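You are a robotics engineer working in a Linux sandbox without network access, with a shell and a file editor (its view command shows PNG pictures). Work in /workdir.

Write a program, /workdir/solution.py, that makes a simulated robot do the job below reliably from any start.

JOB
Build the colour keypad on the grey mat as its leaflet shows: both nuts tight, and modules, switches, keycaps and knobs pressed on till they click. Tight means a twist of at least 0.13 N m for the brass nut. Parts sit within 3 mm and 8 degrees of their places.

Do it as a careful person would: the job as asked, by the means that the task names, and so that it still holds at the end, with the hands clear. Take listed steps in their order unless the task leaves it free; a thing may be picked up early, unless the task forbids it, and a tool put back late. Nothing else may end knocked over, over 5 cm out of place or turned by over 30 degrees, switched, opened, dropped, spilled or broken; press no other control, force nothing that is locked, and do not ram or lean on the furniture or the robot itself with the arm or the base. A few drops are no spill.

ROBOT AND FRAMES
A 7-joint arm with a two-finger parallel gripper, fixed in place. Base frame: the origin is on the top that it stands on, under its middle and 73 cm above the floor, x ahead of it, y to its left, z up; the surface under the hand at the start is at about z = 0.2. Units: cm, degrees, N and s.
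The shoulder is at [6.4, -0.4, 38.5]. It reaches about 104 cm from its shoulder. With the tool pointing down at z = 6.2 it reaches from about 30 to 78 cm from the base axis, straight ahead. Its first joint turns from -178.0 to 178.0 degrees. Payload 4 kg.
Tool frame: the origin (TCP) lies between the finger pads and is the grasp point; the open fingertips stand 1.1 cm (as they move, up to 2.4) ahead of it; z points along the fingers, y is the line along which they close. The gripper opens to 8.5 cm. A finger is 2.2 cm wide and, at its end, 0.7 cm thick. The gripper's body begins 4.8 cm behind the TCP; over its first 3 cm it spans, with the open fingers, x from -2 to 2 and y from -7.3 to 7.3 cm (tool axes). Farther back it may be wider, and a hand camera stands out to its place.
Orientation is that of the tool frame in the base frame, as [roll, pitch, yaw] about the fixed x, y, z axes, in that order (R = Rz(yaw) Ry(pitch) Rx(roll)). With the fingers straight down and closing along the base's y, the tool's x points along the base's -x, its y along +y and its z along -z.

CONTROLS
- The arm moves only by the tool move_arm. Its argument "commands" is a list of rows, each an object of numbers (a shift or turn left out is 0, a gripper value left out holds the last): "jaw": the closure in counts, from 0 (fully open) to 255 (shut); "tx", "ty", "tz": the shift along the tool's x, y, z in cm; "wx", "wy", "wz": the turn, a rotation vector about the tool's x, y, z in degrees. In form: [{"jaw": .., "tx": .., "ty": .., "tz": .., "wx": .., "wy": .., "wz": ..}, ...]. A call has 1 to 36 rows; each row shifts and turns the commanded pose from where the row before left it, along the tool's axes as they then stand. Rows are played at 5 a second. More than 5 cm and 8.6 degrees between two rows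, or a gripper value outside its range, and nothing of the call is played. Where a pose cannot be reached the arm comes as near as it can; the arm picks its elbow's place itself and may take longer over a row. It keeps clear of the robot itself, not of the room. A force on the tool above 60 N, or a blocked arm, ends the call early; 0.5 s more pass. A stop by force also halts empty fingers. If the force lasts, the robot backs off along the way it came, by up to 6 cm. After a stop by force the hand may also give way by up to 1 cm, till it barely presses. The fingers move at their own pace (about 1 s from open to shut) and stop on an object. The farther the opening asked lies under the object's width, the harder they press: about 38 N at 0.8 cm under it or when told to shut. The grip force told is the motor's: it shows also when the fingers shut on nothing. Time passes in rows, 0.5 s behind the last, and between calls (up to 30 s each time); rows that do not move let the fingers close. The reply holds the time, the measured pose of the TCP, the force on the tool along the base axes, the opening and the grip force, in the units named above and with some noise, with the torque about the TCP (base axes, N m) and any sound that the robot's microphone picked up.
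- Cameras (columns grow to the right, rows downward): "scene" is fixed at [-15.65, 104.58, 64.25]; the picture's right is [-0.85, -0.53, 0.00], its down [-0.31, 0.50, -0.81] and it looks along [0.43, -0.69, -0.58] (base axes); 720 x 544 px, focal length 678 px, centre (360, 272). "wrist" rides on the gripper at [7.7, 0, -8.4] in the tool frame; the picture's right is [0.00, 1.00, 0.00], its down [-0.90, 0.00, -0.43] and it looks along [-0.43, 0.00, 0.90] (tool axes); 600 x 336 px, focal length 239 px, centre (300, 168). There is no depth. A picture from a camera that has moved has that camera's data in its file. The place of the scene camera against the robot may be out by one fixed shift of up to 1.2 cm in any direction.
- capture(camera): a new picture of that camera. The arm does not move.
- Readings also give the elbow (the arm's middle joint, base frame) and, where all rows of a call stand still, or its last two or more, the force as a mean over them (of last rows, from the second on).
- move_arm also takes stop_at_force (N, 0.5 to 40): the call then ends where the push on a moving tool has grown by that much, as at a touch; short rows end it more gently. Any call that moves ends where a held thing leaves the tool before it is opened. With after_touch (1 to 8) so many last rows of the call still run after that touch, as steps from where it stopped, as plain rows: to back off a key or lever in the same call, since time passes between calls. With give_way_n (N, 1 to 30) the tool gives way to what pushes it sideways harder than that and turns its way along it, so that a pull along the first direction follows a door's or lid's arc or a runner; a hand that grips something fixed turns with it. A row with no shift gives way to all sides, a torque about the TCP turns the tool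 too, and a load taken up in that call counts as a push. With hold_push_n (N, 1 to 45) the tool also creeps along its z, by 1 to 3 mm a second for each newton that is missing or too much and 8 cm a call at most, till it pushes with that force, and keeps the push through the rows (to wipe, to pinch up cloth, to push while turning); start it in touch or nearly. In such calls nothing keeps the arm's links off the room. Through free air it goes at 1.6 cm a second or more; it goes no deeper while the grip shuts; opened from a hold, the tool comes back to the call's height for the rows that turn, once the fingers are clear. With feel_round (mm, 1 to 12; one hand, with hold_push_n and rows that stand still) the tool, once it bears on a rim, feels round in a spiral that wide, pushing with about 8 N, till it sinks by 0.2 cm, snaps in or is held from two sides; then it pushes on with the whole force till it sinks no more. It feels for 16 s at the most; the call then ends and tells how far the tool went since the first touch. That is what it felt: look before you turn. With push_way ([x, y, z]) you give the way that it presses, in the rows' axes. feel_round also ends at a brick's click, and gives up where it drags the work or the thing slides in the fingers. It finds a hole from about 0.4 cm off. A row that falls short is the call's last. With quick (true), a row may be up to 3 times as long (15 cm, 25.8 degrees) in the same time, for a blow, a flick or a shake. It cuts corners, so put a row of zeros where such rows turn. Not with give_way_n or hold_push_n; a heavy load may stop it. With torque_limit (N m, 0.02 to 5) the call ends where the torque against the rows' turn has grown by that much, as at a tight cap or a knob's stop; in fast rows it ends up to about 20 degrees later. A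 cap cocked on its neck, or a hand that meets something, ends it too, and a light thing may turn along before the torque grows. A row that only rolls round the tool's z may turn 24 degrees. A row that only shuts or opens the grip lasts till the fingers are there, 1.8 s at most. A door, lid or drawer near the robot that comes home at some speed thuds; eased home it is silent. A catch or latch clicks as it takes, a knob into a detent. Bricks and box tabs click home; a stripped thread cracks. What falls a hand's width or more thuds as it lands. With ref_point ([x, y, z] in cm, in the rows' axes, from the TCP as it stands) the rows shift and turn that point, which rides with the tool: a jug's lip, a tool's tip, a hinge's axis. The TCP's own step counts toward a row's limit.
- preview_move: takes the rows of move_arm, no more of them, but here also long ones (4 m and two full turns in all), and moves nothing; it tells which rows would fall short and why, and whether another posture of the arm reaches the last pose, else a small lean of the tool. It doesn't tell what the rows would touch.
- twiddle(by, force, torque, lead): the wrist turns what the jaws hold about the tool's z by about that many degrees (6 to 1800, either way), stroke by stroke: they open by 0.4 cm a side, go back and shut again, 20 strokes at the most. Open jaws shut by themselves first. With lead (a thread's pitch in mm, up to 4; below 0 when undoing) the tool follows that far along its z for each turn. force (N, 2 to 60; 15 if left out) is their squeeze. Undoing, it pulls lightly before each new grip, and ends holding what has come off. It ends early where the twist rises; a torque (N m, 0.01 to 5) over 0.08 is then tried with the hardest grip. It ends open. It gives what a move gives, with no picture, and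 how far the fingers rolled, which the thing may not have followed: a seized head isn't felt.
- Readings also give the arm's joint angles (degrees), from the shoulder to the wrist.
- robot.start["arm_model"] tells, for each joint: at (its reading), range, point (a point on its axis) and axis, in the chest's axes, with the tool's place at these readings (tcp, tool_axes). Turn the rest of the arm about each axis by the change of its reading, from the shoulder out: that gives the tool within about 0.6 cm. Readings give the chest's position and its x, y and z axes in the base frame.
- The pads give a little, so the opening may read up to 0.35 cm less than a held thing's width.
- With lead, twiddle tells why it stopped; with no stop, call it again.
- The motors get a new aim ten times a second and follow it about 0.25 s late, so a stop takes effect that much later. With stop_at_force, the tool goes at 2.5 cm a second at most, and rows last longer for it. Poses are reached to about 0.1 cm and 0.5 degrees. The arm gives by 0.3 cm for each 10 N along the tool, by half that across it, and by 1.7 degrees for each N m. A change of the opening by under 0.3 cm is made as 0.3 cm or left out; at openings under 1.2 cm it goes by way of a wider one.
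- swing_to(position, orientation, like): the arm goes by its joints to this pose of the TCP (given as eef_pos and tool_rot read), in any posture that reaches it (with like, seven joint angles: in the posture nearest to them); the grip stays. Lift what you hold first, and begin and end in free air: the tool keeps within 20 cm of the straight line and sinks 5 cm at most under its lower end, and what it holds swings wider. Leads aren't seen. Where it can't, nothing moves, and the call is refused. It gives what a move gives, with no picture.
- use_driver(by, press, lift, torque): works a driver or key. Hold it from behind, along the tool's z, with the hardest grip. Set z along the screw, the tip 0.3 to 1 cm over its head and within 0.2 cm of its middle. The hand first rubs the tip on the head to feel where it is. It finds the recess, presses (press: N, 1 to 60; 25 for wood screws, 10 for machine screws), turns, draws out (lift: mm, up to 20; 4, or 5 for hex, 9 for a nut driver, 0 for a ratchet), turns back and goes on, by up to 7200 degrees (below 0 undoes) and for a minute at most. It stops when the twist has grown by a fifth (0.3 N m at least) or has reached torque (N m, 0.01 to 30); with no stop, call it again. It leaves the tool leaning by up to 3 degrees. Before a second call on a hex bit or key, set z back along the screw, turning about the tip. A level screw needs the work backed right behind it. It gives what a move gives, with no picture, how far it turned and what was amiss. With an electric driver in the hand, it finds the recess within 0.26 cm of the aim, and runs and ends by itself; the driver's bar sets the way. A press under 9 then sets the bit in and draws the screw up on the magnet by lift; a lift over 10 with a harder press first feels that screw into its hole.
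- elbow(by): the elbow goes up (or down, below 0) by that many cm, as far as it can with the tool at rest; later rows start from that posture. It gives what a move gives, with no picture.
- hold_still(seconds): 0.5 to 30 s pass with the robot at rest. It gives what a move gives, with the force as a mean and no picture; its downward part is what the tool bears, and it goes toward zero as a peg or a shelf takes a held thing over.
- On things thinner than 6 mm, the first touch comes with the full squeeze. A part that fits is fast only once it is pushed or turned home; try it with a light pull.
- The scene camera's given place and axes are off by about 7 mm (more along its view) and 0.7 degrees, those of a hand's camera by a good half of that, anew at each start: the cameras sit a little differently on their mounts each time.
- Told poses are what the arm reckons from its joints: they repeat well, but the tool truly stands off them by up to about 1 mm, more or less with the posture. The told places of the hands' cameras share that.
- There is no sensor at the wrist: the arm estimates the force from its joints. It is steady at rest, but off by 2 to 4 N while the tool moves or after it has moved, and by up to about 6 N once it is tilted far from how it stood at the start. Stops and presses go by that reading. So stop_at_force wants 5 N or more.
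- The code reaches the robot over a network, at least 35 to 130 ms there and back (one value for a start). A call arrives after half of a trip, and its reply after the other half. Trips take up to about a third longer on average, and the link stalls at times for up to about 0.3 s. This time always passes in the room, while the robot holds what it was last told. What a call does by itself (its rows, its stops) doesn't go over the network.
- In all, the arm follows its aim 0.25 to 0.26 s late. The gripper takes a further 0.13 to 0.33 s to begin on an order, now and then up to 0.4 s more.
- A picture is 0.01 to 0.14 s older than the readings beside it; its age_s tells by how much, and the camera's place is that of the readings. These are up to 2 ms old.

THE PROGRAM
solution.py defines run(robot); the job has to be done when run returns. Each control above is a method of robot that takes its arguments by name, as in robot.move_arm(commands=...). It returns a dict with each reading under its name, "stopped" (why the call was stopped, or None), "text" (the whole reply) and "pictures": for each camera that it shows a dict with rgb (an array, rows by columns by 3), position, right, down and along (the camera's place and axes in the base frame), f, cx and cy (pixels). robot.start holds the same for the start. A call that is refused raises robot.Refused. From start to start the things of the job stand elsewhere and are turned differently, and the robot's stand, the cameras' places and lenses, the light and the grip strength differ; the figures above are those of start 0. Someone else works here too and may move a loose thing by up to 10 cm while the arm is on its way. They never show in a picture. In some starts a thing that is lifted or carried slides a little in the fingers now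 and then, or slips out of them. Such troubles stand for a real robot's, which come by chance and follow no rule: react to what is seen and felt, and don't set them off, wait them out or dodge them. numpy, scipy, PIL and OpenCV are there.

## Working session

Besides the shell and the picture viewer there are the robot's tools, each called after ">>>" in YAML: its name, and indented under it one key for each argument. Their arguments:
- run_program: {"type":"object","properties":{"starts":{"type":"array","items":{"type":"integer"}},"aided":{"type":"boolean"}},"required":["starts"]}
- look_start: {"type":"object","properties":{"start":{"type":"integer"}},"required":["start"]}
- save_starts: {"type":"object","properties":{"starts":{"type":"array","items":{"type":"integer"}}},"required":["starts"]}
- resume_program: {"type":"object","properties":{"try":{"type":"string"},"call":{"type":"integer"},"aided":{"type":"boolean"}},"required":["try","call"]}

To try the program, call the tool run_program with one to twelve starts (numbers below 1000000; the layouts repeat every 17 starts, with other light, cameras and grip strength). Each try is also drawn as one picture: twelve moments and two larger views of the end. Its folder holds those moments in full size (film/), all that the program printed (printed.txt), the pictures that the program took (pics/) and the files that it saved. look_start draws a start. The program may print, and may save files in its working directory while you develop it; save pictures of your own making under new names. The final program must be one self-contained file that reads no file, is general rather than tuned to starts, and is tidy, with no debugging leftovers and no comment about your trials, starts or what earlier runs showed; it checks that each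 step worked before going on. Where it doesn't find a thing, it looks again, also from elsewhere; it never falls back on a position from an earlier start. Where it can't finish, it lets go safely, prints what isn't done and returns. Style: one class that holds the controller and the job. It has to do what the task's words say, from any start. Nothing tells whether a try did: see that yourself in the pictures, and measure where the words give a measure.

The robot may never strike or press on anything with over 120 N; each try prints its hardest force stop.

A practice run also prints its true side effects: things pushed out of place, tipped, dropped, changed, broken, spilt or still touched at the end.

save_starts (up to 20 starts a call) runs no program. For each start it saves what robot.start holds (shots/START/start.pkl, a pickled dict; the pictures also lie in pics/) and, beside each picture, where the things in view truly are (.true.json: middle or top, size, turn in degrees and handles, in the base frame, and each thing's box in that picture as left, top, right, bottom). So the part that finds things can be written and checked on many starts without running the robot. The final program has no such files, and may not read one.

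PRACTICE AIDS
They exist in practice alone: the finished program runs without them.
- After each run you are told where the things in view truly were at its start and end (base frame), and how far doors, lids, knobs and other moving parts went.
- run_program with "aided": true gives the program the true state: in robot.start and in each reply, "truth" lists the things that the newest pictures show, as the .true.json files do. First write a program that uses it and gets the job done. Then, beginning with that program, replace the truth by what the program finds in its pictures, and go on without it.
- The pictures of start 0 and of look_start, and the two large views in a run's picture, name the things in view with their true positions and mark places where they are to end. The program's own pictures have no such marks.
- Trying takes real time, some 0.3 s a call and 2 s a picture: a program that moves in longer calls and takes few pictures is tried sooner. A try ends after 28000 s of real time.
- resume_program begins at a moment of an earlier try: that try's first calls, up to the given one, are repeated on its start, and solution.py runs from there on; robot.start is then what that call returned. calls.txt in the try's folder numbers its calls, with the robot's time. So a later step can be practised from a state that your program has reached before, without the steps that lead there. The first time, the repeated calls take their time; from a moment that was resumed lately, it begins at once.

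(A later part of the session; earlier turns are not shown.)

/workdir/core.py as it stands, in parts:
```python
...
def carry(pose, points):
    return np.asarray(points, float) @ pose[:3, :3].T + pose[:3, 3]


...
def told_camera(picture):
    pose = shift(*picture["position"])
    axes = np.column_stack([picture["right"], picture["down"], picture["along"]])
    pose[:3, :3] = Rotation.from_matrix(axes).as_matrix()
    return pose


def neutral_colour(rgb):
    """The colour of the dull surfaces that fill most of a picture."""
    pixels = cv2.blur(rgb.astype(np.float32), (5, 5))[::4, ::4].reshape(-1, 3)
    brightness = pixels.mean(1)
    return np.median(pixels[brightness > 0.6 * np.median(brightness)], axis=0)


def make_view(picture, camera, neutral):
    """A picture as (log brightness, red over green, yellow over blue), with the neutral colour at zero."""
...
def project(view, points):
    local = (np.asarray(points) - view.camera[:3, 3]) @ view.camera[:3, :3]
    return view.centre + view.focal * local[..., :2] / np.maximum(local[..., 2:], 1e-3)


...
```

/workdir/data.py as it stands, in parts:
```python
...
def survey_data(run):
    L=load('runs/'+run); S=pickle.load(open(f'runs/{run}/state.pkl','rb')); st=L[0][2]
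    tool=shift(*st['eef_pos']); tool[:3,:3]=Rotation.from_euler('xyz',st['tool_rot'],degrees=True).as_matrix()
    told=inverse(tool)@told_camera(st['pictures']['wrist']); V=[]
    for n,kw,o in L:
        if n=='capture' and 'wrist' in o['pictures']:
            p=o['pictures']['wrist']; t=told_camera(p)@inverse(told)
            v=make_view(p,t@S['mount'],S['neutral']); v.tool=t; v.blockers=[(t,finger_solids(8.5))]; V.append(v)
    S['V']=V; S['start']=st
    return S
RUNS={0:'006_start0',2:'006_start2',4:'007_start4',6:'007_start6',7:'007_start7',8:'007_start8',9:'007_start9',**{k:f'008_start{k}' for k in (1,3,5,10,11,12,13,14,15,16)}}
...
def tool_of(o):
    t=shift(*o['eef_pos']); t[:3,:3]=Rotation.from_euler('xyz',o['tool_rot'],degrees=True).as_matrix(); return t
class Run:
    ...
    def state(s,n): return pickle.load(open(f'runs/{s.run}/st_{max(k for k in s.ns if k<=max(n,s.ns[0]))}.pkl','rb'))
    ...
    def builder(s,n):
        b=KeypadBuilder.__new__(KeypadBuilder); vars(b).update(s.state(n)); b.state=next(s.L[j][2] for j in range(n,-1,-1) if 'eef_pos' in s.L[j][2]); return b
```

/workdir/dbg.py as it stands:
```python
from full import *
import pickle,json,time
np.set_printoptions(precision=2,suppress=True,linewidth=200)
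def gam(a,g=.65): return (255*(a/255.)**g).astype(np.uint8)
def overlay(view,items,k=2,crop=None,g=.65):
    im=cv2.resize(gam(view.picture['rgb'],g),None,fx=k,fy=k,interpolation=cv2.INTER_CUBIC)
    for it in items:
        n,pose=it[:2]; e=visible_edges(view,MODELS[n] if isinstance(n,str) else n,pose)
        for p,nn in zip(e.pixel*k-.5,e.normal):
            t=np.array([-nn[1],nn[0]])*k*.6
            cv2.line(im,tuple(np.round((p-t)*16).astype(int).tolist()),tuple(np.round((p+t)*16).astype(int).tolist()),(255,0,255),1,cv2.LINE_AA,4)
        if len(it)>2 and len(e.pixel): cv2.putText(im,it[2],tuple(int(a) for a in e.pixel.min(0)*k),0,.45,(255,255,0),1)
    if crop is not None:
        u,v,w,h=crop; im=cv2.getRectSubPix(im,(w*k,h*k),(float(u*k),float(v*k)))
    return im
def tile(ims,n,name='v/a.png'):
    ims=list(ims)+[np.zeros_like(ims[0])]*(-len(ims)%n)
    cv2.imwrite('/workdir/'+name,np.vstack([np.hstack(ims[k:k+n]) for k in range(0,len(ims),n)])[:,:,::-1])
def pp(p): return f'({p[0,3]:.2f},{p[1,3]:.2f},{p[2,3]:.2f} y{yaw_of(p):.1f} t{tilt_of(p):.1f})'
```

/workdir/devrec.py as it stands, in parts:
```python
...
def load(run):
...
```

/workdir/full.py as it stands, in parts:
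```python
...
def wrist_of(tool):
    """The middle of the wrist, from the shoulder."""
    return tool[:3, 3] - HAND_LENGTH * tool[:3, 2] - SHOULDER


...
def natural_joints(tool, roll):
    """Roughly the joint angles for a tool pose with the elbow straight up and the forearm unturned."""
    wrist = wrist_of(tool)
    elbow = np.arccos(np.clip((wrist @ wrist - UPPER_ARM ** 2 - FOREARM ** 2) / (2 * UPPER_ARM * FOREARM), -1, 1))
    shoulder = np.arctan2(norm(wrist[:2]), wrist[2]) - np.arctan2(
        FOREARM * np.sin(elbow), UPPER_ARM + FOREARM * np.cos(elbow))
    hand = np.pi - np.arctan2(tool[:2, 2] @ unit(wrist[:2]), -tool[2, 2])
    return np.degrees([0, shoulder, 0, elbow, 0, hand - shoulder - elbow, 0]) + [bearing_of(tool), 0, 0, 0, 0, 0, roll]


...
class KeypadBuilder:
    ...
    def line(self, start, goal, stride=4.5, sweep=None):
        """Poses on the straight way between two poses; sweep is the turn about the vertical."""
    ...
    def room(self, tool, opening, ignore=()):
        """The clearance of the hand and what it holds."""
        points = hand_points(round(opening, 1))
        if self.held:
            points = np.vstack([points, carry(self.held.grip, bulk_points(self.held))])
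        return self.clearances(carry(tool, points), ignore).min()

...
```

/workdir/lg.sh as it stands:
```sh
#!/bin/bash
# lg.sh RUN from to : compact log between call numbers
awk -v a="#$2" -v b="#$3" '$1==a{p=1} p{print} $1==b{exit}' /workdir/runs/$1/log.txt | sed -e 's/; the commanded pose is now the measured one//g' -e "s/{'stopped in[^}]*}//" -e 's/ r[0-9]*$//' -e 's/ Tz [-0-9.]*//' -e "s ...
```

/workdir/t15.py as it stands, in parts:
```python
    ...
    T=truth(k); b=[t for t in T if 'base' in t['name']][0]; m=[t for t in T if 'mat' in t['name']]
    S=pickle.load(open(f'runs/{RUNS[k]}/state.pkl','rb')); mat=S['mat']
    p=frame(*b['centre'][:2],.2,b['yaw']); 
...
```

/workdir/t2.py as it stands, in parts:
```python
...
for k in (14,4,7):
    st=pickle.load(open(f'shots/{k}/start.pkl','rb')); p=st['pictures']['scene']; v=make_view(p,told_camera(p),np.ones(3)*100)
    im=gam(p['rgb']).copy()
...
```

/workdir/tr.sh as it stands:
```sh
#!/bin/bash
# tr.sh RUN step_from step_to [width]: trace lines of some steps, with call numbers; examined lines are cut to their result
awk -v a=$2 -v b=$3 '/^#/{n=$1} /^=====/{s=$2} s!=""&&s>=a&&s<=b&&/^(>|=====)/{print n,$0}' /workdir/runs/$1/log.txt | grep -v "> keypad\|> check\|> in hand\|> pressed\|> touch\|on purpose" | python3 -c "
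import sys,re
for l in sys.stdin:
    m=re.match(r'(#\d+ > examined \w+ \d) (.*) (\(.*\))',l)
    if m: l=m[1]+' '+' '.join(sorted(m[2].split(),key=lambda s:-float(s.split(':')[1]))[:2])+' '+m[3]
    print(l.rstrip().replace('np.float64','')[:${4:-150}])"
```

```bash
cd /workdir && ./lg.sh 027_start43 136 215 200 | grep -v "capture\|swin0" | cut -c1-190 | head -70
```

```text
#136 move1  [22.39, 31.66, 8.31] [-179.9, -0.4, 10.6] F [-0.7, -7.1, -0.6] w 3.47 7.0   j [66, 42, 5, 125, -12, 14, -40] t648.4
> TROUBLE the nut slipped out of the fingers
#138 hold0 {'seconds': 1.5} [22.46, 32.0, 8.73] [-179.3, -0.7, 11.1] F [-1.1, 0.2, -0.2] w 0.0 25.1   j [66, 41, 4, 125, -12, 14, -40] t651.7
#139 move2  [22.45, 32.0, 13.76] [-179.2, -0.7, 11.1] F [-0.8, -0.2, -0.3] w 0.0 25.5   j [68, 33, 7, 124, -10, 22, -41] t652.8
#140 move1  [22.46, 32.02, 13.74] [-178.8, -0.6, 11.1] F [-0.9, 0.6, 0.5] w 8.53 0.1   j [67, 33, 7, 124, -11, 22, -41] t654.8
#141 move10  [23.09, 31.36, 12.96] [180.0, -0.1, -47.3] F [0.1, 0.7, 1.7] w 8.53 0.0   j [77, 36, 22, 124, -30, 25, -79] t657.4
#143 move8  [23.05, 32.14, 13.0] [-179.9, -0.1, 15.9] F [-1.2, -0.7, 0.3] w 8.53 0.0   j [66, 35, 6, 122, -8, 23, -38] t659.6
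#144 move8  [22.94, 32.82, 13.0] [179.9, 0.2, 62.9] F [-1.1, 0.6, 0.3] w 8.53 0.1   j [58, 36, -6, 121, 9, 24, -8] t661.8
#146 move8  [22.16, 32.49, 13.03] [-180.0, 0.1, 126.0] F [-0.7, 0.4, 0.8] w 8.53 0.1   j [48, 38, -22, 122, 31, 26, 32] t664.0
#147 move8  [21.6, 32.2, 13.02] [180.0, 0.0, 172.8] F [0.3, 1.3, -0.3] w 8.53 0.1   j [40, 40, -34, 122, 45, 31, 65] t666.2
> suspects nut 0.48@23,31 0.48@23,31
#149 move4  [24.03, 30.39, 10.39] [-180.0, 0.0, 171.5] F [-1.1, 1.3, 2.3] w 8.53 0.1   j [38, 43, -29, 124, 50, 26, 64] t672.9
#151 move1  [24.02, 30.41, 13.28] [179.9, 0.1, 171.5] F [-0.5, 1.2, -0.5] w 8.53 0.0   j [35, 40, -34, 123, 46, 30, 68] t673.7
#153 move8  [22.94, 29.84, 11.66] [-179.8, 0.0, 108.4] F [-0.3, 1.5, 0.5] w 8.53 0.0   j [69, 36, 12, 126, -23, 20, 71] t678.9
#154 move8  [22.14, 29.4, 10.39] [-180.0, 0.0, 61.1] F [-0.5, 0.0, 0.4] w 8.53 0.0   j [77, 39, 22, 129, -44, 20, 44] t681.0
#156 move8  [21.92, 30.58, 10.38] [-180.0, -0.1, -1.6] F [-1.5, 0.4, -0.1] w 8.53 0.1   j [90, 43, 39, 127, -59, 30, -6] t683.3
#157 move1  [21.95, 30.61, 13.33] [-179.8, -0.1, -1.6] F [-1.0, 0.3, -0.5] w 8.53 0.0   j [93, 40, 44, 127, -53, 34, -11] t684.0
#159 move8  [21.81, 31.53, 10.39] [179.9, -0.1, -48.5] F [-0.9, -0.1, 1.6] w 8.53 0.1   j [71, 39, 11, 125, -22, 18, -90] t689.5
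> examined nut 3 nu-0:0.00 nu41:0.00 nu87:0.00 nu-180:0.00 nu0:0.30 nu44:0.33 nu82:-0.12 nu-180:0.18 nu0:0.50 nu42:0.40 nu92:0.27 nu180:-0.12 ye-0:0.14 (22.72,30.55,2.70 y-7.0 t0.0)
> truth [([22.6, 30.6, 3.4], 86.0, 0, [2.7, 4.1]), ([22.5, 52.2, 3.4], 172.0, 0, [2.7, 4.1])]
#161 move3  [21.81, 31.52, 10.39] [179.9, -0.1, -48.5] F [-1.0, 0.0, 1.6] w 8.53 0.0   j [71, 39, 11, 125, -22, 18, -90] t693.3
#163 move8  [21.99, 30.34, 10.44] [179.9, 0.0, 14.1] F [-0.2, 2.4, 1.6] w 8.53 0.0   j [61, 38, -2, 126, 4, 16, -52] t695.5
#164 move8  [22.15, 29.35, 10.47] [179.7, 0.0, 61.2] F [-0.2, 2.0, 0.4] w 8.53 0.0   j [53, 38, -11, 128, 27, 16, -27] t697.7
#166 move8  [23.16, 30.01, 10.43] [-180.0, 0.1, 124.4] F [-1.1, 1.2, 0.6] w 8.53 0.1   j [40, 42, -27, 125, 49, 24, 16] t699.9
#167 move1  [23.25, 29.96, 13.38] [179.9, 0.1, 124.2] F [-0.2, 1.4, 0.1] w 8.53 0.0   j [36, 38, -33, 125, 45, 29, 20] t700.7
#169 move8  [24.03, 30.43, 10.44] [-179.9, -0.1, 171.4] F [-0.5, 0.1, 1.4] w 8.53 0.0   j [51, 39, -12, 124, 23, 19, 90] t705.8
> examined nut 3 nu-0:0.00 nu41:0.00 nu89:0.00 nu-180:0.00 nu0:0.28 nu38:-0.12 nu85:-0.12 nu-180:0.17 nu0:0.53 nu47:0.38 nu93:0.25 nu-180:0.23 ye0:0.13 (22.70,30.56,2.70 y-10.1 t0.0)
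#171 move8  [23.27, 30.47, 9.44] [-179.8, -0.1, 110.4] F [1.1, 0.4, 0.5] w 3.47 0.1   j [61, 40, 2, 125, -5, 15, 55] t710.4
#172 move6  [22.76, 30.56, 8.71] [-179.7, 0.0, 64.9] F [-0.4, 1.5, 0.3] w 3.47 0.0   j [67, 41, 9, 126, -24, 15, 28] t712.2
> grasp nut (22.71,30.56,2.70 y-6.5 t0.0) 0.53 5.00 0 False 0.46
#175 move1  [22.71, 30.59, 7.73] [-179.8, -0.1, 68.3] F [-0.6, 0.9, 1.7] w 3.47 0.0   j [66, 43, 7, 126, -23, 13, 30] t713.9
#176 move6 {'s': 9.0} [22.75, 30.53, 5.53] [-179.7, -0.1, 68.3] F [-1.1, 1.0, 1.0] w 3.47 0.0   j [64, 46, 4, 126, -24, 9, 31] t715.6
#177 move1  [22.67, 30.57, 5.53] [-180.0, 0.3, 68.4] F [-3.2, 1.2, 0.9] w 2.04 32.1   j [65, 46, 5, 126, -24, 9, 30] t716.8
#178 move3  [22.8, 30.67, 8.62] [179.7, -0.3, 68.5] F [0.1, 5.4, -10.3] w 2.04 31.9   j [67, 41, 8, 126, -22, 14, 29] t718.0
#179 move7  [23.59, 30.68, 8.56] [-179.8, 0.4, 91.8] F [-0.7, -2.9, -5.9] w 2.04 31.0   j [63, 42, 4, 124, -11, 15, 42] t719.9
> keypad 0.13 (0.73,-0.01,-0.00 y1.1 t0.0)
#181 move15  [17.9, 46.08, 8.69] [179.1, 0.3, 2.5] F [-2.7, -5.1, -6.4] w 2.07 32.0   j [96, 52, 33, 101, -41, 41, -38] t723.6
#183 move5  [18.49, 36.7, 8.91] [-180.0, 0.0, 2.2] F [0.3, 3.8, -9.9] w 2.07 32.3   j [90, 45, 28, 119, -46, 27, -25] t725.2
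> keypad 0.08 (0.47,-0.01,-0.00 y0.0 t0.0)
#185 move10  [6.82, 64.95, 12.59] [179.7, -12.0, 0.0] F [0.7, -0.6, -8.5] w 2.04 32.0   j [112, 69, 47, 56, -34, 68, -77] t728.0
#187 move8  [6.78, 46.62, 12.79] [-179.6, -11.8, -0.1] F [-1.1, 1.4, 0.4] w 0.0 25.5 stopped in row 6: the held thing left the tool  j [125, 51, 46, 103, -35, 42, -65] t729.5
> TROUBLE the nut slipped out of the fingers
#188 hold0 {'seconds': 1.5} [6.84, 46.59, 12.84] [-179.9, -11.9, 0.0] F [-1.5, 0.7, -0.5] w 0.0 25.6   j [125, 51, 46, 103, -35, 42, -65] t731.6
#189 move2  [6.79, 46.66, 17.87] [-179.5, -11.7, -0.1] F [-0.5, 1.4, -0.8] w 0.0 25.9   j [128, 46, 50, 102, -30, 48, -67] t732.5
#190 move1  [6.77, 46.59, 17.8] [-179.6, -11.8, 0.0] F [-0.8, 1.9, -0.1] w 8.47 0.1   j [128, 46, 50, 102, -30, 48, -67] t734.5
#192 move7  [8.07, 46.25, 13.08] [180.0, 0.2, -21.6] F [-0.9, 1.1, 1.7] w 8.47 0.1   j [90, 42, 5, 103, -6, 35, -104] t739.2
#194 move16  [7.27, 47.57, 12.98] [179.7, 0.0, 88.5] F [-0.1, 1.1, 1.6] w 8.47 0.0   j [74, 46, -23, 100, 27, 40, -23] t743.0
#196 move16  [6.32, 46.36, 13.01] [179.8, 0.1, -161.5] F [0.7, 2.0, -0.3] w 8.47 0.0   j [60, 54, -50, 102, 53, 51, 64] t746.9
> suspects nut 
> truth [([6.1, 51.1, 3.2], 18.0, 1, [2.5, 3.9]), ([23.7, 63.6, 3.4], 116.0, 0, [2.7, 4.1])]
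> search nut
#198 move1  [6.32, 46.4, 13.33] [179.7, 0.1, -161.5] F [0.1, 1.9, -2.0] w 8.47 0.1   j [59, 54, -50, 102, 53, 51, 64] t752.7
#200 move29  [2.78, 69.07, 12.67] [-179.9, -11.9, -0.2] F [-1.4, 0.5, 0.0] w 8.47 0.1   j [111, 75, 53, 38, -39, 79, -84] t762.6
#202 move1  [2.78, 69.07, 13.29] [-179.9, -11.9, -0.1] F [-0.9, 1.6, 0.1] w 8.47 0.0   j [111, 75, 53, 38, -39, 79, -84] t763.4
#204 move7  [2.75, 52.07, 12.66] [179.8, -11.8, -0.1] F [-0.5, 1.7, -0.3] w 8.47 0.1   j [105, 49, 8, 89, 8, 45, -105] t768.5
#206 move7  [2.75, 34.01, 12.7] [179.8, -11.7, -0.1] F [-0.6, 2.1, 0.0] w 8.47 0.1   j [103, 36, -4, 124, 31, 27, -134] t771.4
#208 move9  [4.67, 27.97, 12.17] [136.9, -1.6, 5.2] F [-1.5, 2.4, 0.2] w 8.47 0.0   j [83, 57, -18, 97, 14, 73, -105] t773.8
#210 move7  [22.1, 20.0, 13.57] [166.9, 2.8, 1.0] F [-1.6, 1.0, -0.6] w 8.47 0.1   j [45, 35, -16, 129, 26, 33, -82] t775.9
#212 move6  [18.68, 34.06, 12.64] [-179.9, -11.7, -0.1] F [-0.6, -0.7, 0.6] w 8.47 0.1   j [79, 36, 0, 126, 35, 20, -112] t777.9
#214 move7  [18.76, 52.03, 12.62] [179.8, -12.0, -0.1] F [-1.7, 0.2, 0.5] w 8.47 0.0   j [78, 49, -9, 89, 27, 44, -104] t779.9
```

```bash
cd /workdir && grep -n "blocked\|STUCK" runs/027_start37/log.txt | cut -c1-260 | head -8; ls runs/027_start37 runs/027_start37/film; grep -l "blocked" runs/02[4-7]*/log.txt
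```

```text
484:#387 move12  [45.53, 12.02, 8.32] [179.9, 38.2, -34.3] F [0.5, 0.0, -2.9] Tz -0.02 w 3.15 0.0 stopped in row 12: the arm was blocked (hand on something outside); the commanded pose is now the measured one {'the wrist leant on something, up to 37 N': '', 'h
485:> STUCK
488:#390 move20  [42.77, 14.76, 17.72] [179.8, 36.7, -23.4] F [1.0, -1.2, -2.0] Tz -0.13 w 3.15 0.1 stopped in row 18: the arm was blocked (hand on something outside); the commanded pose is now the measured one {'the wrist leant on something, up to 39 N': '', 
489:> STUCK
504:#403 move34  [44.56, 13.58, 24.54] [-179.9, 32.1, 2.6] F [0.7, -1.5, -2.0] Tz -0.22 w 3.11 0.1 stopped in row 27: the arm was blocked (forearm on something outside); the commanded pose is now the measured one {'the forearm leant on something, up to 36 N': 
505:> STUCK
507:#405 move20  [43.89, 15.29, 18.0] [-179.3, 37.3, -22.8] F [-0.6, -0.5, -3.7] Tz -0.07 w 3.11 0.0 stopped in row 19: the arm was blocked (hand on something outside); the commanded pose is now the measured one {'the wrist leant on something, up to 47 N': '',
508:> STUCK
runs/027_start37:
calls.txt
film
film.png
log.txt
pics
printed.txt
rec.pkl
solution.py
st_152.pkl
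st_171.pkl
st_201.pkl
st_221.pkl
st_240.pkl
st_257.pkl
st_274.pkl
st_29.pkl
st_291.pkl
st_308.pkl
st_336.pkl
st_371.pkl
st_462.pkl
st_479.pkl
st_507.pkl
st_524.pkl
st_563.pkl
st_580.pkl
st_597.pkl
st_61.pkl
st_79.pkl

runs/027_start37/film:
00_0s.png
01_24s.png
02_79s.png
03_115s.png
04_145s.png
05_192s.png
06_243s.png
07_413s.png
08_632s.png
09_911s.png
10_1125s.png
11_1351s.png
runs/027_start37/log.txt
```

```bash
cd /workdir && cat > t16.py <<'E'
from data import *
R=Run('027_start37'); b=R.builder(387)
print('mat',pp(b.mat),'leaflet',pp(b.leaflet))
for n in (387,390,403,405):
    o=R.L[n][2]; t=tool_of(o); print(n,o['text'][:700].replace('\n',' | ') if n==387 else '')
    w=wrist_of(t)+SHOULDER; print(' tool',pp(t),'wrist',w.round(1),'elbow',o['elbow'],'j',o['joint angles'])
    print(' wrist in leaflet',carry(inverse(b.leaflet),w).round(1),'elbow',carry(inverse(b.leaflet),o['elbow']).round(1),'in mat',carry(inverse(b.mat),w).round(1),'room',b.room(t,3.1))
E
OMP_NUM_THREADS=1 python3 t16.py; cat runs/027_start37/printed.txt | tail -5
```

```text
mat (26.14,42.96,0.20 y-90.0 t0.0) leaflet (44.16,41.12,-0.00 y-89.3 t60.0)
387 time: 997.4 | eef_pos: [45.53, 12.02, 8.32] | tool_rot: [179.9, 38.2, -34.3] | contact_force: [0.5, 0.0, -2.9] | wrist_torque: [-0.05, 0.04, -0.02] | grip_width: 3.15 | gripper_force: 0.0 | joint angles: [-11.1, 64.9, -22.5, 81.9, -2.8, 66.3, -37.0] | elbow: [43.18, -7.91, 56.61] | joints allow a turn about the tool's z of: [180.0, -260.0] | the wrist leant on something, up to 37 N | chest position: [-0.0, 0.01, 38.49] | chest axes: [[1.0, 0.0, 0.0001], [0.0, 1.0, 0.0], [-0.0001, 0.0, 1.0]] | hardest press of base, trunk or arm so far: 36 N | stops so far: 1 | stopped in row 12: the arm was blocked (hand on something outside); the commanded pose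 is now the measured one
 tool (45.53,12.02,8.32 y145.8 t141.8) wrist [61.4  1.3 32.6] elbow [43.18, -7.91, 56.61] j [-11.1, 64.9, -22.5, 81.9, -2.8, 66.3, -37.0]
 wrist in leaflet [40.1 36.6  1.9] elbow [49.  48.2 29.7] in mat [41.7 35.2 32.4] room 4.277858711885295
390 
 tool (42.77,14.76,17.72 y156.7 t143.3) wrist [59.8  7.5 42.5] elbow [37.61, 8.89, 64.8] j [16.7, 51.1, 15.4, 85.9, -27.6, 80.8, -13.0]
 wrist in leaflet [33.8 44.4  8.1] elbow [32.1 52.6 38.4] in mat [35.4 33.7 42.3] room 6.2784750542861
403 
 tool (44.56,13.58,24.54 y-177.5 t147.9) wrist [61.  14.3 50.8] elbow [35.91, 5.68, 67.6] j [11.8, 46.3, -5.0, 76.3, -3.7, 88.7, -12.6]
 wrist in leaflet [27.1 52.2 11.1] elbow [35.3 54.2 41.3] in mat [28.7 34.9 50.6] room 3.9215462183934893
405 
 tool (43.89,15.29,18.00 y156.8 t142.7) wrist [61.   7.7 42.6] elbow [38.09, 8.89, 64.09] j [16.5, 52.2, 15.4, 82.9, -28.3, 83.0, -13.3]
 wrist in leaflet [33.7 45.1  7.1] elbow [32.2 52.3 37.7] in mat [35.3 34.9 42.4] room 5.358019819720212
done 21 slips []
```

View /workdir/runs/027_start37/film/10_1125s.png

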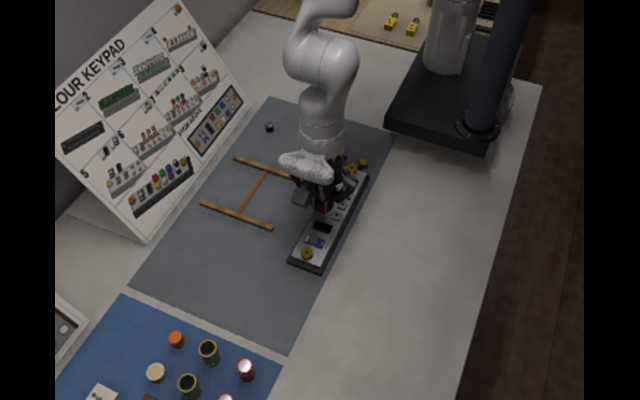

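```bash
cd /workdir && cat > t17.py <<'E'
from data import *
ims=[]
for k in (3,0,2,5,8,11,13,15):
    S=pickle.load(open(f'runs/{RUNS[k]}/state.pkl','rb')); mat=S['mat']
    st=pickle.load(open(f'shots/{k}/start.pkl','rb')); p=st['pictures']['scene']
    v=make_view(p,told_camera(p),neutral_colour(p['rgb']))
    s=2.6
    X,Y=np.meshgrid(np.arange(-70,100,1/s),np.arange(60,-50,-1/s))
    G=carry(mat,np.dstack([X,Y,np.full_like(X,-.2)]))
    px=project(v,G); im=cv2.remap(gam(p['rgb']),px[...,0].astype(np.float32),px[...,1].astype(np.float32),cv2.INTER_LINEAR)
    for y in (30,40,50): cv2.line(im,(0,int((60-y)*s)),(im.shape[1],int((60-y)*s)),(255,0,255),1)
    cv2.putText(im,str(k),(5,20),0,.7,(255,255,0),2); ims.append(im)
tile(ims,3)
E
OMP_NUM_THREADS=1 python3 t17.py
```

```text
(no output)
```

View /workdir/v/a.png

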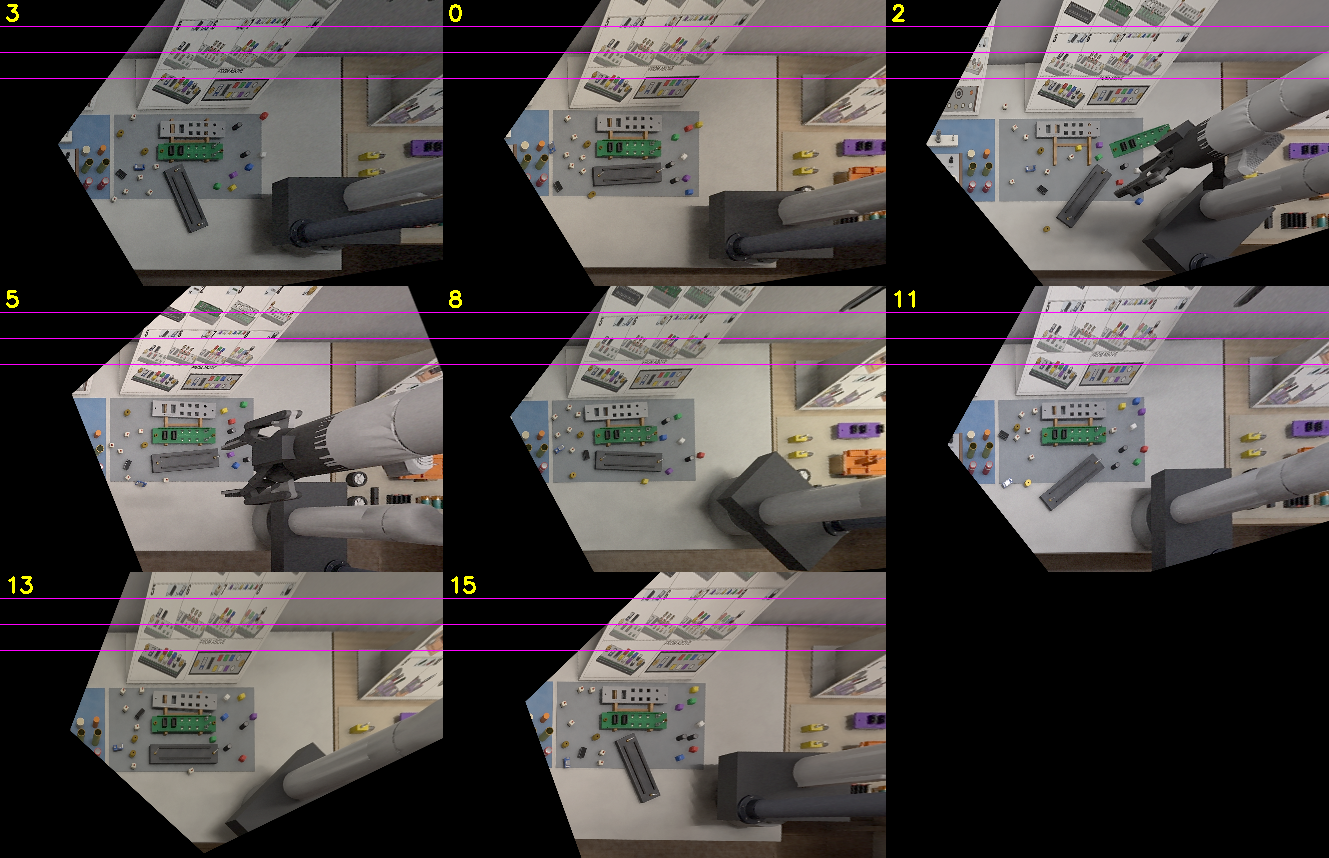

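```bash
cd /workdir && cat src/d_parts.py; cat t8.py; ./tr.sh 027_start37 13 13 200 | head -20
```

```text
def blobs(view, middle, within):
    """Places round a point where something small stands out from its surroundings, with its colour."""
    line = np.arange(-within - 3, within + 3, 1 / 6)
    grid = np.dstack([*np.meshgrid(line + middle[0], line + middle[1]), np.full((len(line),) * 2, 0.9)])
    image = sample(cv2.GaussianBlur(view.image, (0, 0), 0.6), project(view, grid))
    floor = grid[::2, ::2] + (grid[::2, ::2] - view.camera[:3, 3]) * 0.7 / (view.camera[2, 3] - 0.9)
    free = in_sight(view, floor.reshape(-1, 3)).reshape(floor.shape[:2]).astype(np.float32)
    free = cv2.erode(cv2.resize(free, image.shape[:2], interpolation=cv2.INTER_NEAREST), np.ones((3, 3)))
    around = cv2.blur(image * free[..., None], (41, 41)) / (cv2.blur(free, (41, 41))[..., None] + 1e-3)
    image = np.where(free[..., None] > 0, image, around)
    background = cv2.medianBlur(np.clip(image * 80 + 128, 0, 255).astype(np.uint8), 31) / 80 - 1.6
    excess = norm(image - background, axis=2) * free
    salience = cv2.GaussianBlur(excess / (excess + 0.25), (0, 0), 3.5)
    peaks = (salience == cv2.dilate(salience, np.ones((11, 11)))) & (salience > 0.25)
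    peaks &= norm(grid[..., :2] - middle[:2], axis=2) < within
    weight = excess[..., None] ** 2
    colour = cv2.blur(image * weight, (7, 7)) / (cv2.blur(weight, (7, 7))[..., None] + 1e-9)
    return [SimpleNamespace(point=point, colour=tint) for point, tint in zip(grid[peaks], colour[peaks])]


def hue_at(views, point):
    """The hue that some views show round a point."""
    points = point + 0.5 * np.array(list(product((-1, 0, 1), repeat=3)))
    return np.median([np.median(sample(view.image, project(view, points)[None])[0, :, 1:], axis=0)
                      for view in views], axis=0)


def locate(view, kind, poses, reach):
    """The best fit of a small part near the given poses, which may be out by reach."""
    shape, trials = MODELS[kind], []
    for pose in poses:
        centre = carry(pose, (shape.low + shape.high) / 2)
        for edges in looks_of(view, shape, pose):
            pixels, score = best_shift(view, edges, int(reach * view.focal / norm(centre - view.camera[:3, 3])) + 1)
            trials.append((score, shift(*(unproject(view, project(view, centre) + pixels, centre[2]) - centre)) @ pose))
    if not trials:
        return None
    pose = refine([view], shape, max(trials, key=lambda trial: trial[0])[1], reaches=(2.5, 2, 1.5)).pose
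    if in_sight(view, carry(pose, shape.point)).mean() < 0.8:
        return None
    return Thing(kind, pose, likeness(view, shape, pose))


def fit_from_all_sides(views, kind, poses, reach=2.0):
    """The best fit of a small part to views from several sides, starting from poses that rest on one surface."""
    shape, fits = MODELS[kind], []
    for pose in [fit.pose for view in views if (fit := locate(view, kind, poses, reach))]:
        if 1 < tilt_of(pose) < 179:
            floor = carry(pose, shape.corners)[:, 2].min()
            pose = refine(views, shape, pose, TOPPLED, axes=turn(z=yaw_of(pose))[:3, :3]).pose
            pose = shift(z=floor - carry(pose, shape.corners)[:, 2].min()) @ pose
        pose = refine(views, shape, pose).pose
        fits.append(Thing(kind, pose, np.mean([borne_out(view, shape, pose) for view in views])))
    return max(fits, key=lambda fit: fit.score, default=Thing(kind, poses[0]))


def fit_fallen(views, kind, pose):
    """The best fit of a large part that may lie higher than a level pose, and may lean."""
    starts = [pose @ shift(0, across, height) @ turn(x=roll) for across, height, roll in product(
        (0, -0.8, 0.8), (0, 1.2, 2.4), (0, -20, 20, -45, 45))]
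    fits = [refine(views, MODELS[kind], start, FALLEN, (8, 6, 4, 3, 2)) for start in starts]
    pose = max(fits, key=lambda fit: fit.support).pose
    return max((refine(views, MODELS[kind], pose @ shift(along), FALLEN) for along in np.arange(-1.2, 1.3, 0.4)),
               key=lambda fit: fit.support)
from t1 import *
CASES=[('025_start18',144,'nut',(27.9,-33.6,.2),0),('025_start18',303,'nut',(27.4,-52.8,.2),None),('025_start22',192,'nut',(52.9,-29.2,.2),0),('025_start31',201,'nut',(24.5,50.2,.2),0),
('025_start22',322,'nut',(49.2,-23,2.7),0),('025_start17',177,'nut',(26.3,55.8,.2),59),('025_start22',414,'radio',(53.9,-14.1,.2),50),('025_start31',368,'screen',(26.3,50.2,.2),122),
('025_start18',172,'nut',(23.1,-29.5,.2),90),('025_start18',1311,'radio',(43.3,-24.9,.2),90),('025_start18',1388,'screen',(33.4,-24.7,.2),0),('025_start22',741,'switch',(60.5,-30.2,.2),90)]
RR={}
def views(run,n,k=3):
    if run not in RR: RR[run]=Run(run)
    R=RR[run]; return R,[R.view(i) for i in [i for i in range(n+1) if R.L[i][0]=='capture'][-k:]]
if __name__=='__main__':
  ims=[]
  for run,n,kind,p,tip in CASES:
    R,V=views(run,n); p=np.array(p)
    F=[fit_from_all_sides(V,kind,P) for P in rest_poses(kind,p)]; b=max(F,key=lambda f:f.score)
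    print(run,n,kind,tip,' '.join(f'{tip_of(f.pose):.0f}:{f.score:.2f}{"*" if f is b else ""}' for f in F))
    ims+=[crop(v,p+(0,0,.7),60,4,[(kind,F[0].pose if tip==0 else b.pose)]) for v in V]
  tile(ims,6)
#371 ===== 13 red call 371
#385 > examined red 3 re-180:0.57 re0:0.45 (40.67,15.40,1.20 y58.2 t180.0)
#387 > STUCK
#390 > STUCK
#392 > TROUBLE the arm could not get where it had to
#401 > examined red 3 re-180:0.54 re-0:0.45 (40.65,15.41,1.20 y58.4 t180.0)
#403 > STUCK
#405 > STUCK
#407 > TROUBLE the arm could not get where it had to
#416 > examined red 3 re-180:0.55 re-0:0.43 (40.65,15.41,1.20 y59.1 t180.0)
#420 > STUCK
#423 > STUCK
#425 > TROUBLE the arm could not get where it had to
#434 > examined red 3 re180:0.53 re-0:0.47 (40.67,15.30,0.00 y60.3 t0.0)
#437 > grasp red (40.63,15.24,0.00 y60.7 t0.0) 0.47 5.00 0 False 1.99
#441 > set down red (39.13,18.96,0.20 y20.0 t0.0) 0.10
#448 > grasp red (39.25,19.02,0.20 y19.0 t0.0) 0.82 1.37 0 False 0.58
```

```bash
cd /workdir && cat src/c_vision.py
```

```text
# ------------------------------------------------------------------------------------------ vision


def told_camera(picture):
    pose = shift(*picture["position"])
    axes = np.column_stack([picture["right"], picture["down"], picture["along"]])
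    pose[:3, :3] = Rotation.from_matrix(axes).as_matrix()
    return pose


def neutral_colour(rgb):
    """The colour of the dull surfaces that fill most of a picture."""
    pixels = cv2.blur(rgb.astype(np.float32), (5, 5))[::4, ::4].reshape(-1, 3)
    brightness = pixels.mean(1)
    return np.median(pixels[brightness > 0.6 * np.median(brightness)], axis=0)


def make_view(picture, camera, neutral):
    """A picture as (log brightness, red over green, yellow over blue), with the neutral colour at zero."""
    rgb = cv2.GaussianBlur(picture["rgb"].astype(np.float32), (0, 0), 0.6) / np.float32(neutral)
    red, green, blue = rgb.transpose(2, 0, 1)
    level = rgb.mean(2)
    image = np.dstack([np.log((level + 0.3) / 1.3), (red - green) / (level + 0.25),
                       ((red + green) / 2 - blue) / (level + 0.25)]).astype(np.float32)
    return SimpleNamespace(picture=picture, image=image, slope=np.dstack(np.gradient(image, axis=(1, 0))),
                           camera=camera, focal=picture["f"], centre=np.array([picture["cx"], picture["cy"]]),
                           size=np.array(image.shape[1::-1]), blockers=[])


def project(view, points):
    local = (np.asarray(points) - view.camera[:3, 3]) @ view.camera[:3, :3]
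    return view.centre + view.focal * local[..., :2] / np.maximum(local[..., 2:], 1e-3)


def unproject(view, pixel, z):
    ray = view.camera[:3, :3] @ np.append((np.asarray(pixel) - view.centre) / view.focal, 1.0)
    return view.camera[:3, 3] + ray * (z - view.camera[2, 3]) / min(ray[2], -1e-3)


def middle_of_view(view):
    """The point of the table in the middle of what the fingers leave free of a view."""
    return unproject(view, view.centre - (0, 40), 0)


def sample(image, pixels):
    """Values at (rows, columns, 2) sub-pixel places."""
    places = np.clip(pixels - 0.5, -9, 9999).astype(np.float32)
    return cv2.remap(image, places, None, cv2.INTER_LINEAR, borderMode=cv2.BORDER_REPLICATE)


def hidden(points, eye, solids):
    """Which points have one of the solids between them and the eye, all in the same frame."""
    result = np.zeros(len(points), bool)
    for body in solids:
        if not body.flat:
            height = points @ body.planes[:, :3].T + body.planes[:, 3] + 0.02
            slope = (eye - points) @ body.planes[:, :3].T
            crossing = -height / np.where(np.abs(slope) < 1e-9, 1e-9, slope)
            enter = np.where(slope < 0, crossing, 0).max(1)
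            result |= np.maximum(enter, 0) < np.where(slope >= 0, crossing, 1).min(1).clip(max=1)
    return result


def in_sight(view, points):
    """Which points lie in the picture and clear of the hand and what it holds."""
    pixels = project(view, points)
    seen = np.all((pixels > 3) & (pixels < view.size - 3), axis=1)
    for pose, solids in view.blockers:
        back = inverse(pose)
        seen[seen] = ~hidden(carry(back, points[seen]), carry(back, view.camera[:3, 3]), solids)
    return seen


def visible_edges(view, shape, pose):
    """The edge points of a model that a view should show: outlines, and creases under lit faces."""
    eye = carry(inverse(pose), view.camera[:3, 3])
    ray = eye - shape.point
    first, second = np.sum(shape.first * ray, 1) > 0, np.sum(shape.second * ray, 1) > 0
    lighter = (shape.first - shape.second) @ pose[2, :3]
    crease = first & second & shape.shaded & (np.abs(lighter) > 0.3)
    face = np.where(first[:, None], shape.first, shape.second)
    steep = (face @ pose[2, :3] < 0.3) & (np.sum(face * unit(ray), 1) > 0.2)
    contrast = np.where(steep[:, None], shape.side_contrast, shape.contrast)
    on_its_like = shape.shaded & hidden(shape.point, shape.point - ray, shape.alike)
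    chosen = np.flatnonzero((first != second) & ~on_its_like | crease)
    chosen = chosen[~hidden(shape.point[chosen], eye, shape.solids)]
    chosen = chosen[in_sight(view, carry(pose, shape.point[chosen]))]
    crease, point = crease[chosen, None], shape.point[chosen]
    outward = np.where(crease, (shape.second - shape.first)[chosen] * np.sign(lighter[chosen, None]),
                       point - shape.inside[chosen])
    across = np.cross(ray[chosen], shape.tangent[chosen])
    across = (across * np.sign(np.sum(across * outward, 1, keepdims=True))) @ pose[:3, :3].T
    in_picture = across @ view.camera[:3, :2]
    point = carry(pose, point)
    depth = (point - view.camera[:3, 3]) @ view.camera[:3, 2:3]
    scale = view.focal / depth / np.maximum(norm(in_picture, axis=1, keepdims=True), 1e-9)
    return SimpleNamespace(point=point, pixel=project(view, point), normal=unit(in_picture), gain=across * scale,
                           contrast=np.where(crease, [1.0, 0.0, 0.0], contrast[chosen]), paint=shape.paint[chosen],
                           course=shape.tangent[chosen, :2] ** 2,
                           weight=shape.weight[chosen] * np.where(crease[:, 0], 0.5, 1.0))


def measure_edges(view, edges, reach):
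    """For each edge point: how many pixels outward the nearest fitting step lies, and how clear it is."""
    steps = np.arange(-reach - 1.5, reach + 1.6, 0.5)
    profile = sample(view.image, edges.pixel[:, None] + edges.normal[:, None] * steps[:, None])
    profile = np.einsum("nsc,nc->ns", profile, edges.contrast)
    drop, steps = profile[:, :-2] - profile[:, 2:], steps[1:-1]
    before, middle, after = drop[:, :-2], drop[:, 1:-1], drop[:, 2:]
    merit = np.sqrt(middle.clip(0)) * ((middle >= before) & (middle > after))
    merit *= np.exp(-0.5 * (steps[1:-1] / (0.8 * reach)) ** 2)
    best = np.arange(len(drop)), merit.argmax(1)
    bend = np.minimum(before[best] - 2 * middle[best] + after[best], -1e-6)
    offset = steps[1:-1][best[1]] + np.clip(0.25 * (before[best] - after[best]) / bend, -0.5, 0.5)
    strength = middle[best].clip(0) * (merit[best] > 0)
    return offset, strength ** 2 / (strength ** 2 + 0.03 ** 2)


def best_shift(view, edges, reach):
    """The whole-pixel shift that lays a model's edges best on the picture's, and how well they lie then."""
    steps = np.arange(-reach, reach + 1)
    columns = np.clip(edges.pixel[:, :1].astype(int) + steps, 0, view.size[0] - 1)
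    rows = np.clip(edges.pixel[:, 1:].astype(int) + steps, 0, view.size[1] - 1)
    wanted = -(edges.normal[:, :, None] * edges.contrast[:, None]).reshape(-1, 6, 1).astype(np.float32)
    drop = (view.slope[rows[:, :, None], columns[:, None]].reshape(len(rows), -1, 6) @ wanted)[..., 0]
    scores = edges.weight @ (drop / (np.abs(drop) + 0.04)) / edges.weight.sum()
    row, column = divmod(scores.argmax(), len(steps))
    return np.array([steps[column], steps[row]]), scores.max()


def looks_of(view, shape, pose):
    """The visible edges of each look that a model has."""
    looks = [visible_edges(view, look, pose) for look in (shape, shape.glinting) if look]
    return [edges for edges in looks if len(edges.point) >= 6]


def likeness(view, shape, pose):
    """How well a view agrees with a model at a pose, from -1 to 1; the paint that agrees least counts extra."""
    best = 0.0
    for edges in looks_of(view, shape, pose):
        sides = sample(view.image, edges.pixel[:, None] + edges.normal[:, None] * [[-1], [1]])
        drop = np.sum((sides[:, 0] - sides[:, 1]) * edges.contrast, axis=1)
        agreement, weight = drop / (np.abs(drop) + 0.08), edges.weight / edges.weight.sum()
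        paints = [weight * (edges.paint == paint) for paint in set(edges.paint) - {"shadow"}]
        least = min((share @ agreement / share.sum() for share in paints if share.sum() > 0.06), default=0.0)
        best = max(best, 0.6 * weight @ agreement + 0.4 * least)
    return best


def edge_equations(view, shape, pose, reach):
    """Offsets of a model's edges in a view, with robust weights and the share that is borne out."""
    looks = looks_of(view, shape, pose)
    if not looks:
        return None
    edges = looks[0] if len(looks) == 1 else max(looks, key=lambda look: best_shift(view, look, 1)[1])
    edges.offset, clarity = measure_edges(view, edges, reach)
    edges.clear = edges.weight * clarity
    edges.trust = edges.clear / (1 + (edges.offset / (0.35 * reach)) ** 2)
    edges.borne = edges.clear * np.exp(-0.5 * (edges.offset / 0.8) ** 2)
    return edges


def borne_out(view, shape, pose):
    """The share of a model's edges that a view shows sharply in their places, allowing for bright things' bloom."""
    edges = edge_equations(view, shape, pose, 3)
    if not edges:
        return 0.0
    offsets = edges.offset - np.linspace(-1, 1, 9)[:, None]
    return (np.exp(-0.5 * (offsets / 0.7) ** 2) @ edges.clear).max() / edges.weight.sum()


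def motion_rows(edges, pivot):
    """The pixels by which each edge point moves per cm and per degree about a pivot."""
    return np.c_[edges.gain, np.radians(np.cross(edges.point - pivot, edges.gain))]


def nudged(pose, step):
    """A pose moved by a shift and a turn about its own origin, both along the base axes."""
    return shift(*(pose[:3, 3] + step[:3])) @ turn(*step[3:]) @ shift(*-pose[:3, 3]) @ pose


LYING = (9, 9, 1e-3, 1e-3, 1e-3, 90)
TOPPLED = (9, 9, 0.05, 1e-3, 6, 90)
FREE = (9, 9, 0.3, 20, 20, 90)
IN_HAND = (0.5, 0.1, 0.2, 1, 3, 1)
FALLEN = (9, 9, 3, 20, 20, 90)


def refine(views, shape, pose, doubt=LYING, reaches=(4, 3, 2, 2, 1.5, 1.5), axes=np.eye(3)):
    """Fits a model's pose to the views. doubt is how far the shifts and turns along axes may be out.

    The support is the share of its edges that is borne out, along its length or its width, whichever is less.
    """
    basis = np.kron(np.eye(2), axes) * doubt
    total, found = np.zeros(6), []
    for reach in reaches:
        found = [edges for view in views if (edges := edge_equations(view, shape, pose, reach))]
        if not found:
            return SimpleNamespace(pose=pose, support=0.0)
        rows = np.vstack([motion_rows(edges, pose[:3, 3]) for edges in found]) @ basis
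        weighted = rows.T * np.concatenate([edges.trust for edges in found])
        step = np.linalg.solve(weighted @ rows + np.eye(6),
                               weighted @ np.concatenate([edges.offset for edges in found]) - total)
        pose, total = nudged(pose, basis @ step), total + step
    support = sum(edges.borne @ edges.course for edges in found) / sum(
        edges.weight @ edges.course + 0.5 for edges in found)
    return SimpleNamespace(pose=pose, support=support.min())


def refine_long(views, shape, pose, along=0.8, across=0.0):
    """Fits a long thing that may be out by so much along and across its length."""
    level = turn(z=yaw_of(pose))
    fits = [refine(views, shape, shift(*carry(level, (x, y, 0))) @ pose) for x, y in product(
        *(np.arange(-slack, slack + 0.01, 0.4) for slack in (along, across)))]
    return refine(views, shape, max(fits, key=lambda fit: fit.support).pose)


def scan(views, shape, z, middle, within, scale, yaws, dull_inside=False):
    """Searches the table round a point for a large flat thing; gives its likeliest pose and the score."""
    count = fft.next_fast_len(int(2 * (within + shape.high[0] + 3) * scale))
    line = (np.arange(count) - count // 2) / scale
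    grid = np.dstack([*np.meshgrid(line + middle[0], line + middle[1]), np.full((count, count), z + shape.point[0, 2])])
    kinds, kind_of = np.unique(shape.contrast, axis=0, return_inverse=True)
    slopes, colour, cover = np.zeros((len(kinds), count, count), complex), np.zeros((count, count)), 0
    for view in views:
        seen = cv2.erode(in_sight(view, grid.reshape(-1, 3)).reshape(count, count).astype(np.uint8), np.ones((5, 5)))
        pixels_per_cell = view.focal / norm(view.camera[:3, 3] - [*middle, z]) / scale
        image = sample(cv2.GaussianBlur(view.image, (0, 0), max(0.5, 0.6 * pixels_per_cell)), project(view, grid))
        down, right = np.gradient(np.moveaxis(image @ kinds.T, 2, 0), axis=(1, 2))
        slopes += seen * (right + 1j * down) / (np.hypot(right, down) + 0.03)
        colour += seen * np.minimum(norm(image[..., 1:], axis=2) / 0.3, 1)
        cover = cover + seen
    spectra, colour = fft.fft2(slopes / np.maximum(cover, 1)), colour / np.maximum(cover, 1)
    colour_spectrum = fft.fft2(colour)
    barred = (norm(grid[..., :2], axis=2) < shape.high[1] + 12) | (np.hypot(*np.meshgrid(line, line)) > within)
    level = np.abs(shape.tangent[:, 2]) < 0.1
    weight = shape.weight * level / np.sum(shape.weight * level)
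    normal = shape.tangent[:, 1] - 1j * shape.tangent[:, 0]
    best = (-np.inf, None)
    for yaw in yaws:
        cells = np.round(carry(turn(z=yaw), shape.point)[:, :2] * scale).astype(int)
        stamp = np.zeros(spectra.shape, complex)
        np.add.at(stamp, (kind_of, cells[:, 1], cells[:, 0]), -normal * weight * np.exp(1j * np.radians(yaw)))
        product = np.sum(spectra * np.conj(fft.fft2(stamp)), axis=0)
        if dull_inside:
            area = cv2.fillConvexPoly(np.zeros((count, count)), cv2.convexHull(cells + count // 2), 1.0)
            product -= colour_spectrum * np.conj(fft.fft2(fft.ifftshift(area))) / area.sum()
        scores = fft.ifft2(product).real - 9 * barred
        row, column = np.unravel_index(scores.argmax(), scores.shape)
        if scores[row, column] > best[0]:
            best = (scores[row, column], frame(*grid[row, column, :2], z, yaw))
    return SimpleNamespace(score=best[0], pose=best[1])


def plate_in_view(view, plate):
    """The plate's pose in the camera's own frame, however far the camera's told place is out."""
    fits = [refine([view], MODELS["plate"], plate @ shift(*offset), (9, 9, 2, 3, 3, 9), (8, 6, 4, 3, 2, 1.5))
            for offset in product((0, -0.6, 0.6, -1.2, 1.2), (-0.5, 0.5), (-0.5, 0.5))]
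    return inverse(view.camera) @ max(fits, key=lambda fit: fit.support).pose


def calibrate(views, mount, plate, height_doubt, guides=None):
    """Fits the wrist camera's place on the tool, and the plate's pose, to views of the plate.

    guides are the plate's poses in each camera's frame; they lead the first steps.
    """
    doubt = np.array([1, 1, 1, 0.6, 0.6, 0.6, 9, 9, height_doubt, 1e-3, 1e-3, 3])
    total = np.zeros(12)
    for count, reach in enumerate((4, 4, 4, 3, 2, 2, 1.5, 1.5)):
        normal, demand, supports = np.eye(12), -total, []
        for index, view in enumerate(views):
            view.camera = view.tool @ mount
            edges = edge_equations(view, MODELS["plate"], plate, reach)
            supports.append(edges.borne.sum() / edges.weight.sum() if edges else 0.0)
            if edges:
                if guides and count < 2:
                    led = project(view, carry(view.camera @ guides[index] @ inverse(plate), edges.point))
                    edges.offset, edges.trust = np.sum((led - edges.pixel) * edges.normal, 1), edges.weight / 10
                of_camera = -motion_rows(edges, view.camera[:3, 3]) @ np.kron(np.eye(2), view.tool[:3, :3])
                rows = np.c_[of_camera, motion_rows(edges, plate[:3, 3])] * doubt
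                normal += (rows.T * edges.trust) @ rows
                demand = demand + (rows.T * edges.trust) @ edges.offset
        step = np.linalg.solve(normal, demand)
        total += step
        mount, plate = nudged(mount, (step * doubt)[:6]), nudged(plate, (step * doubt)[6:])
    return SimpleNamespace(mount=mount, plate=plate, support=min(supports))
```

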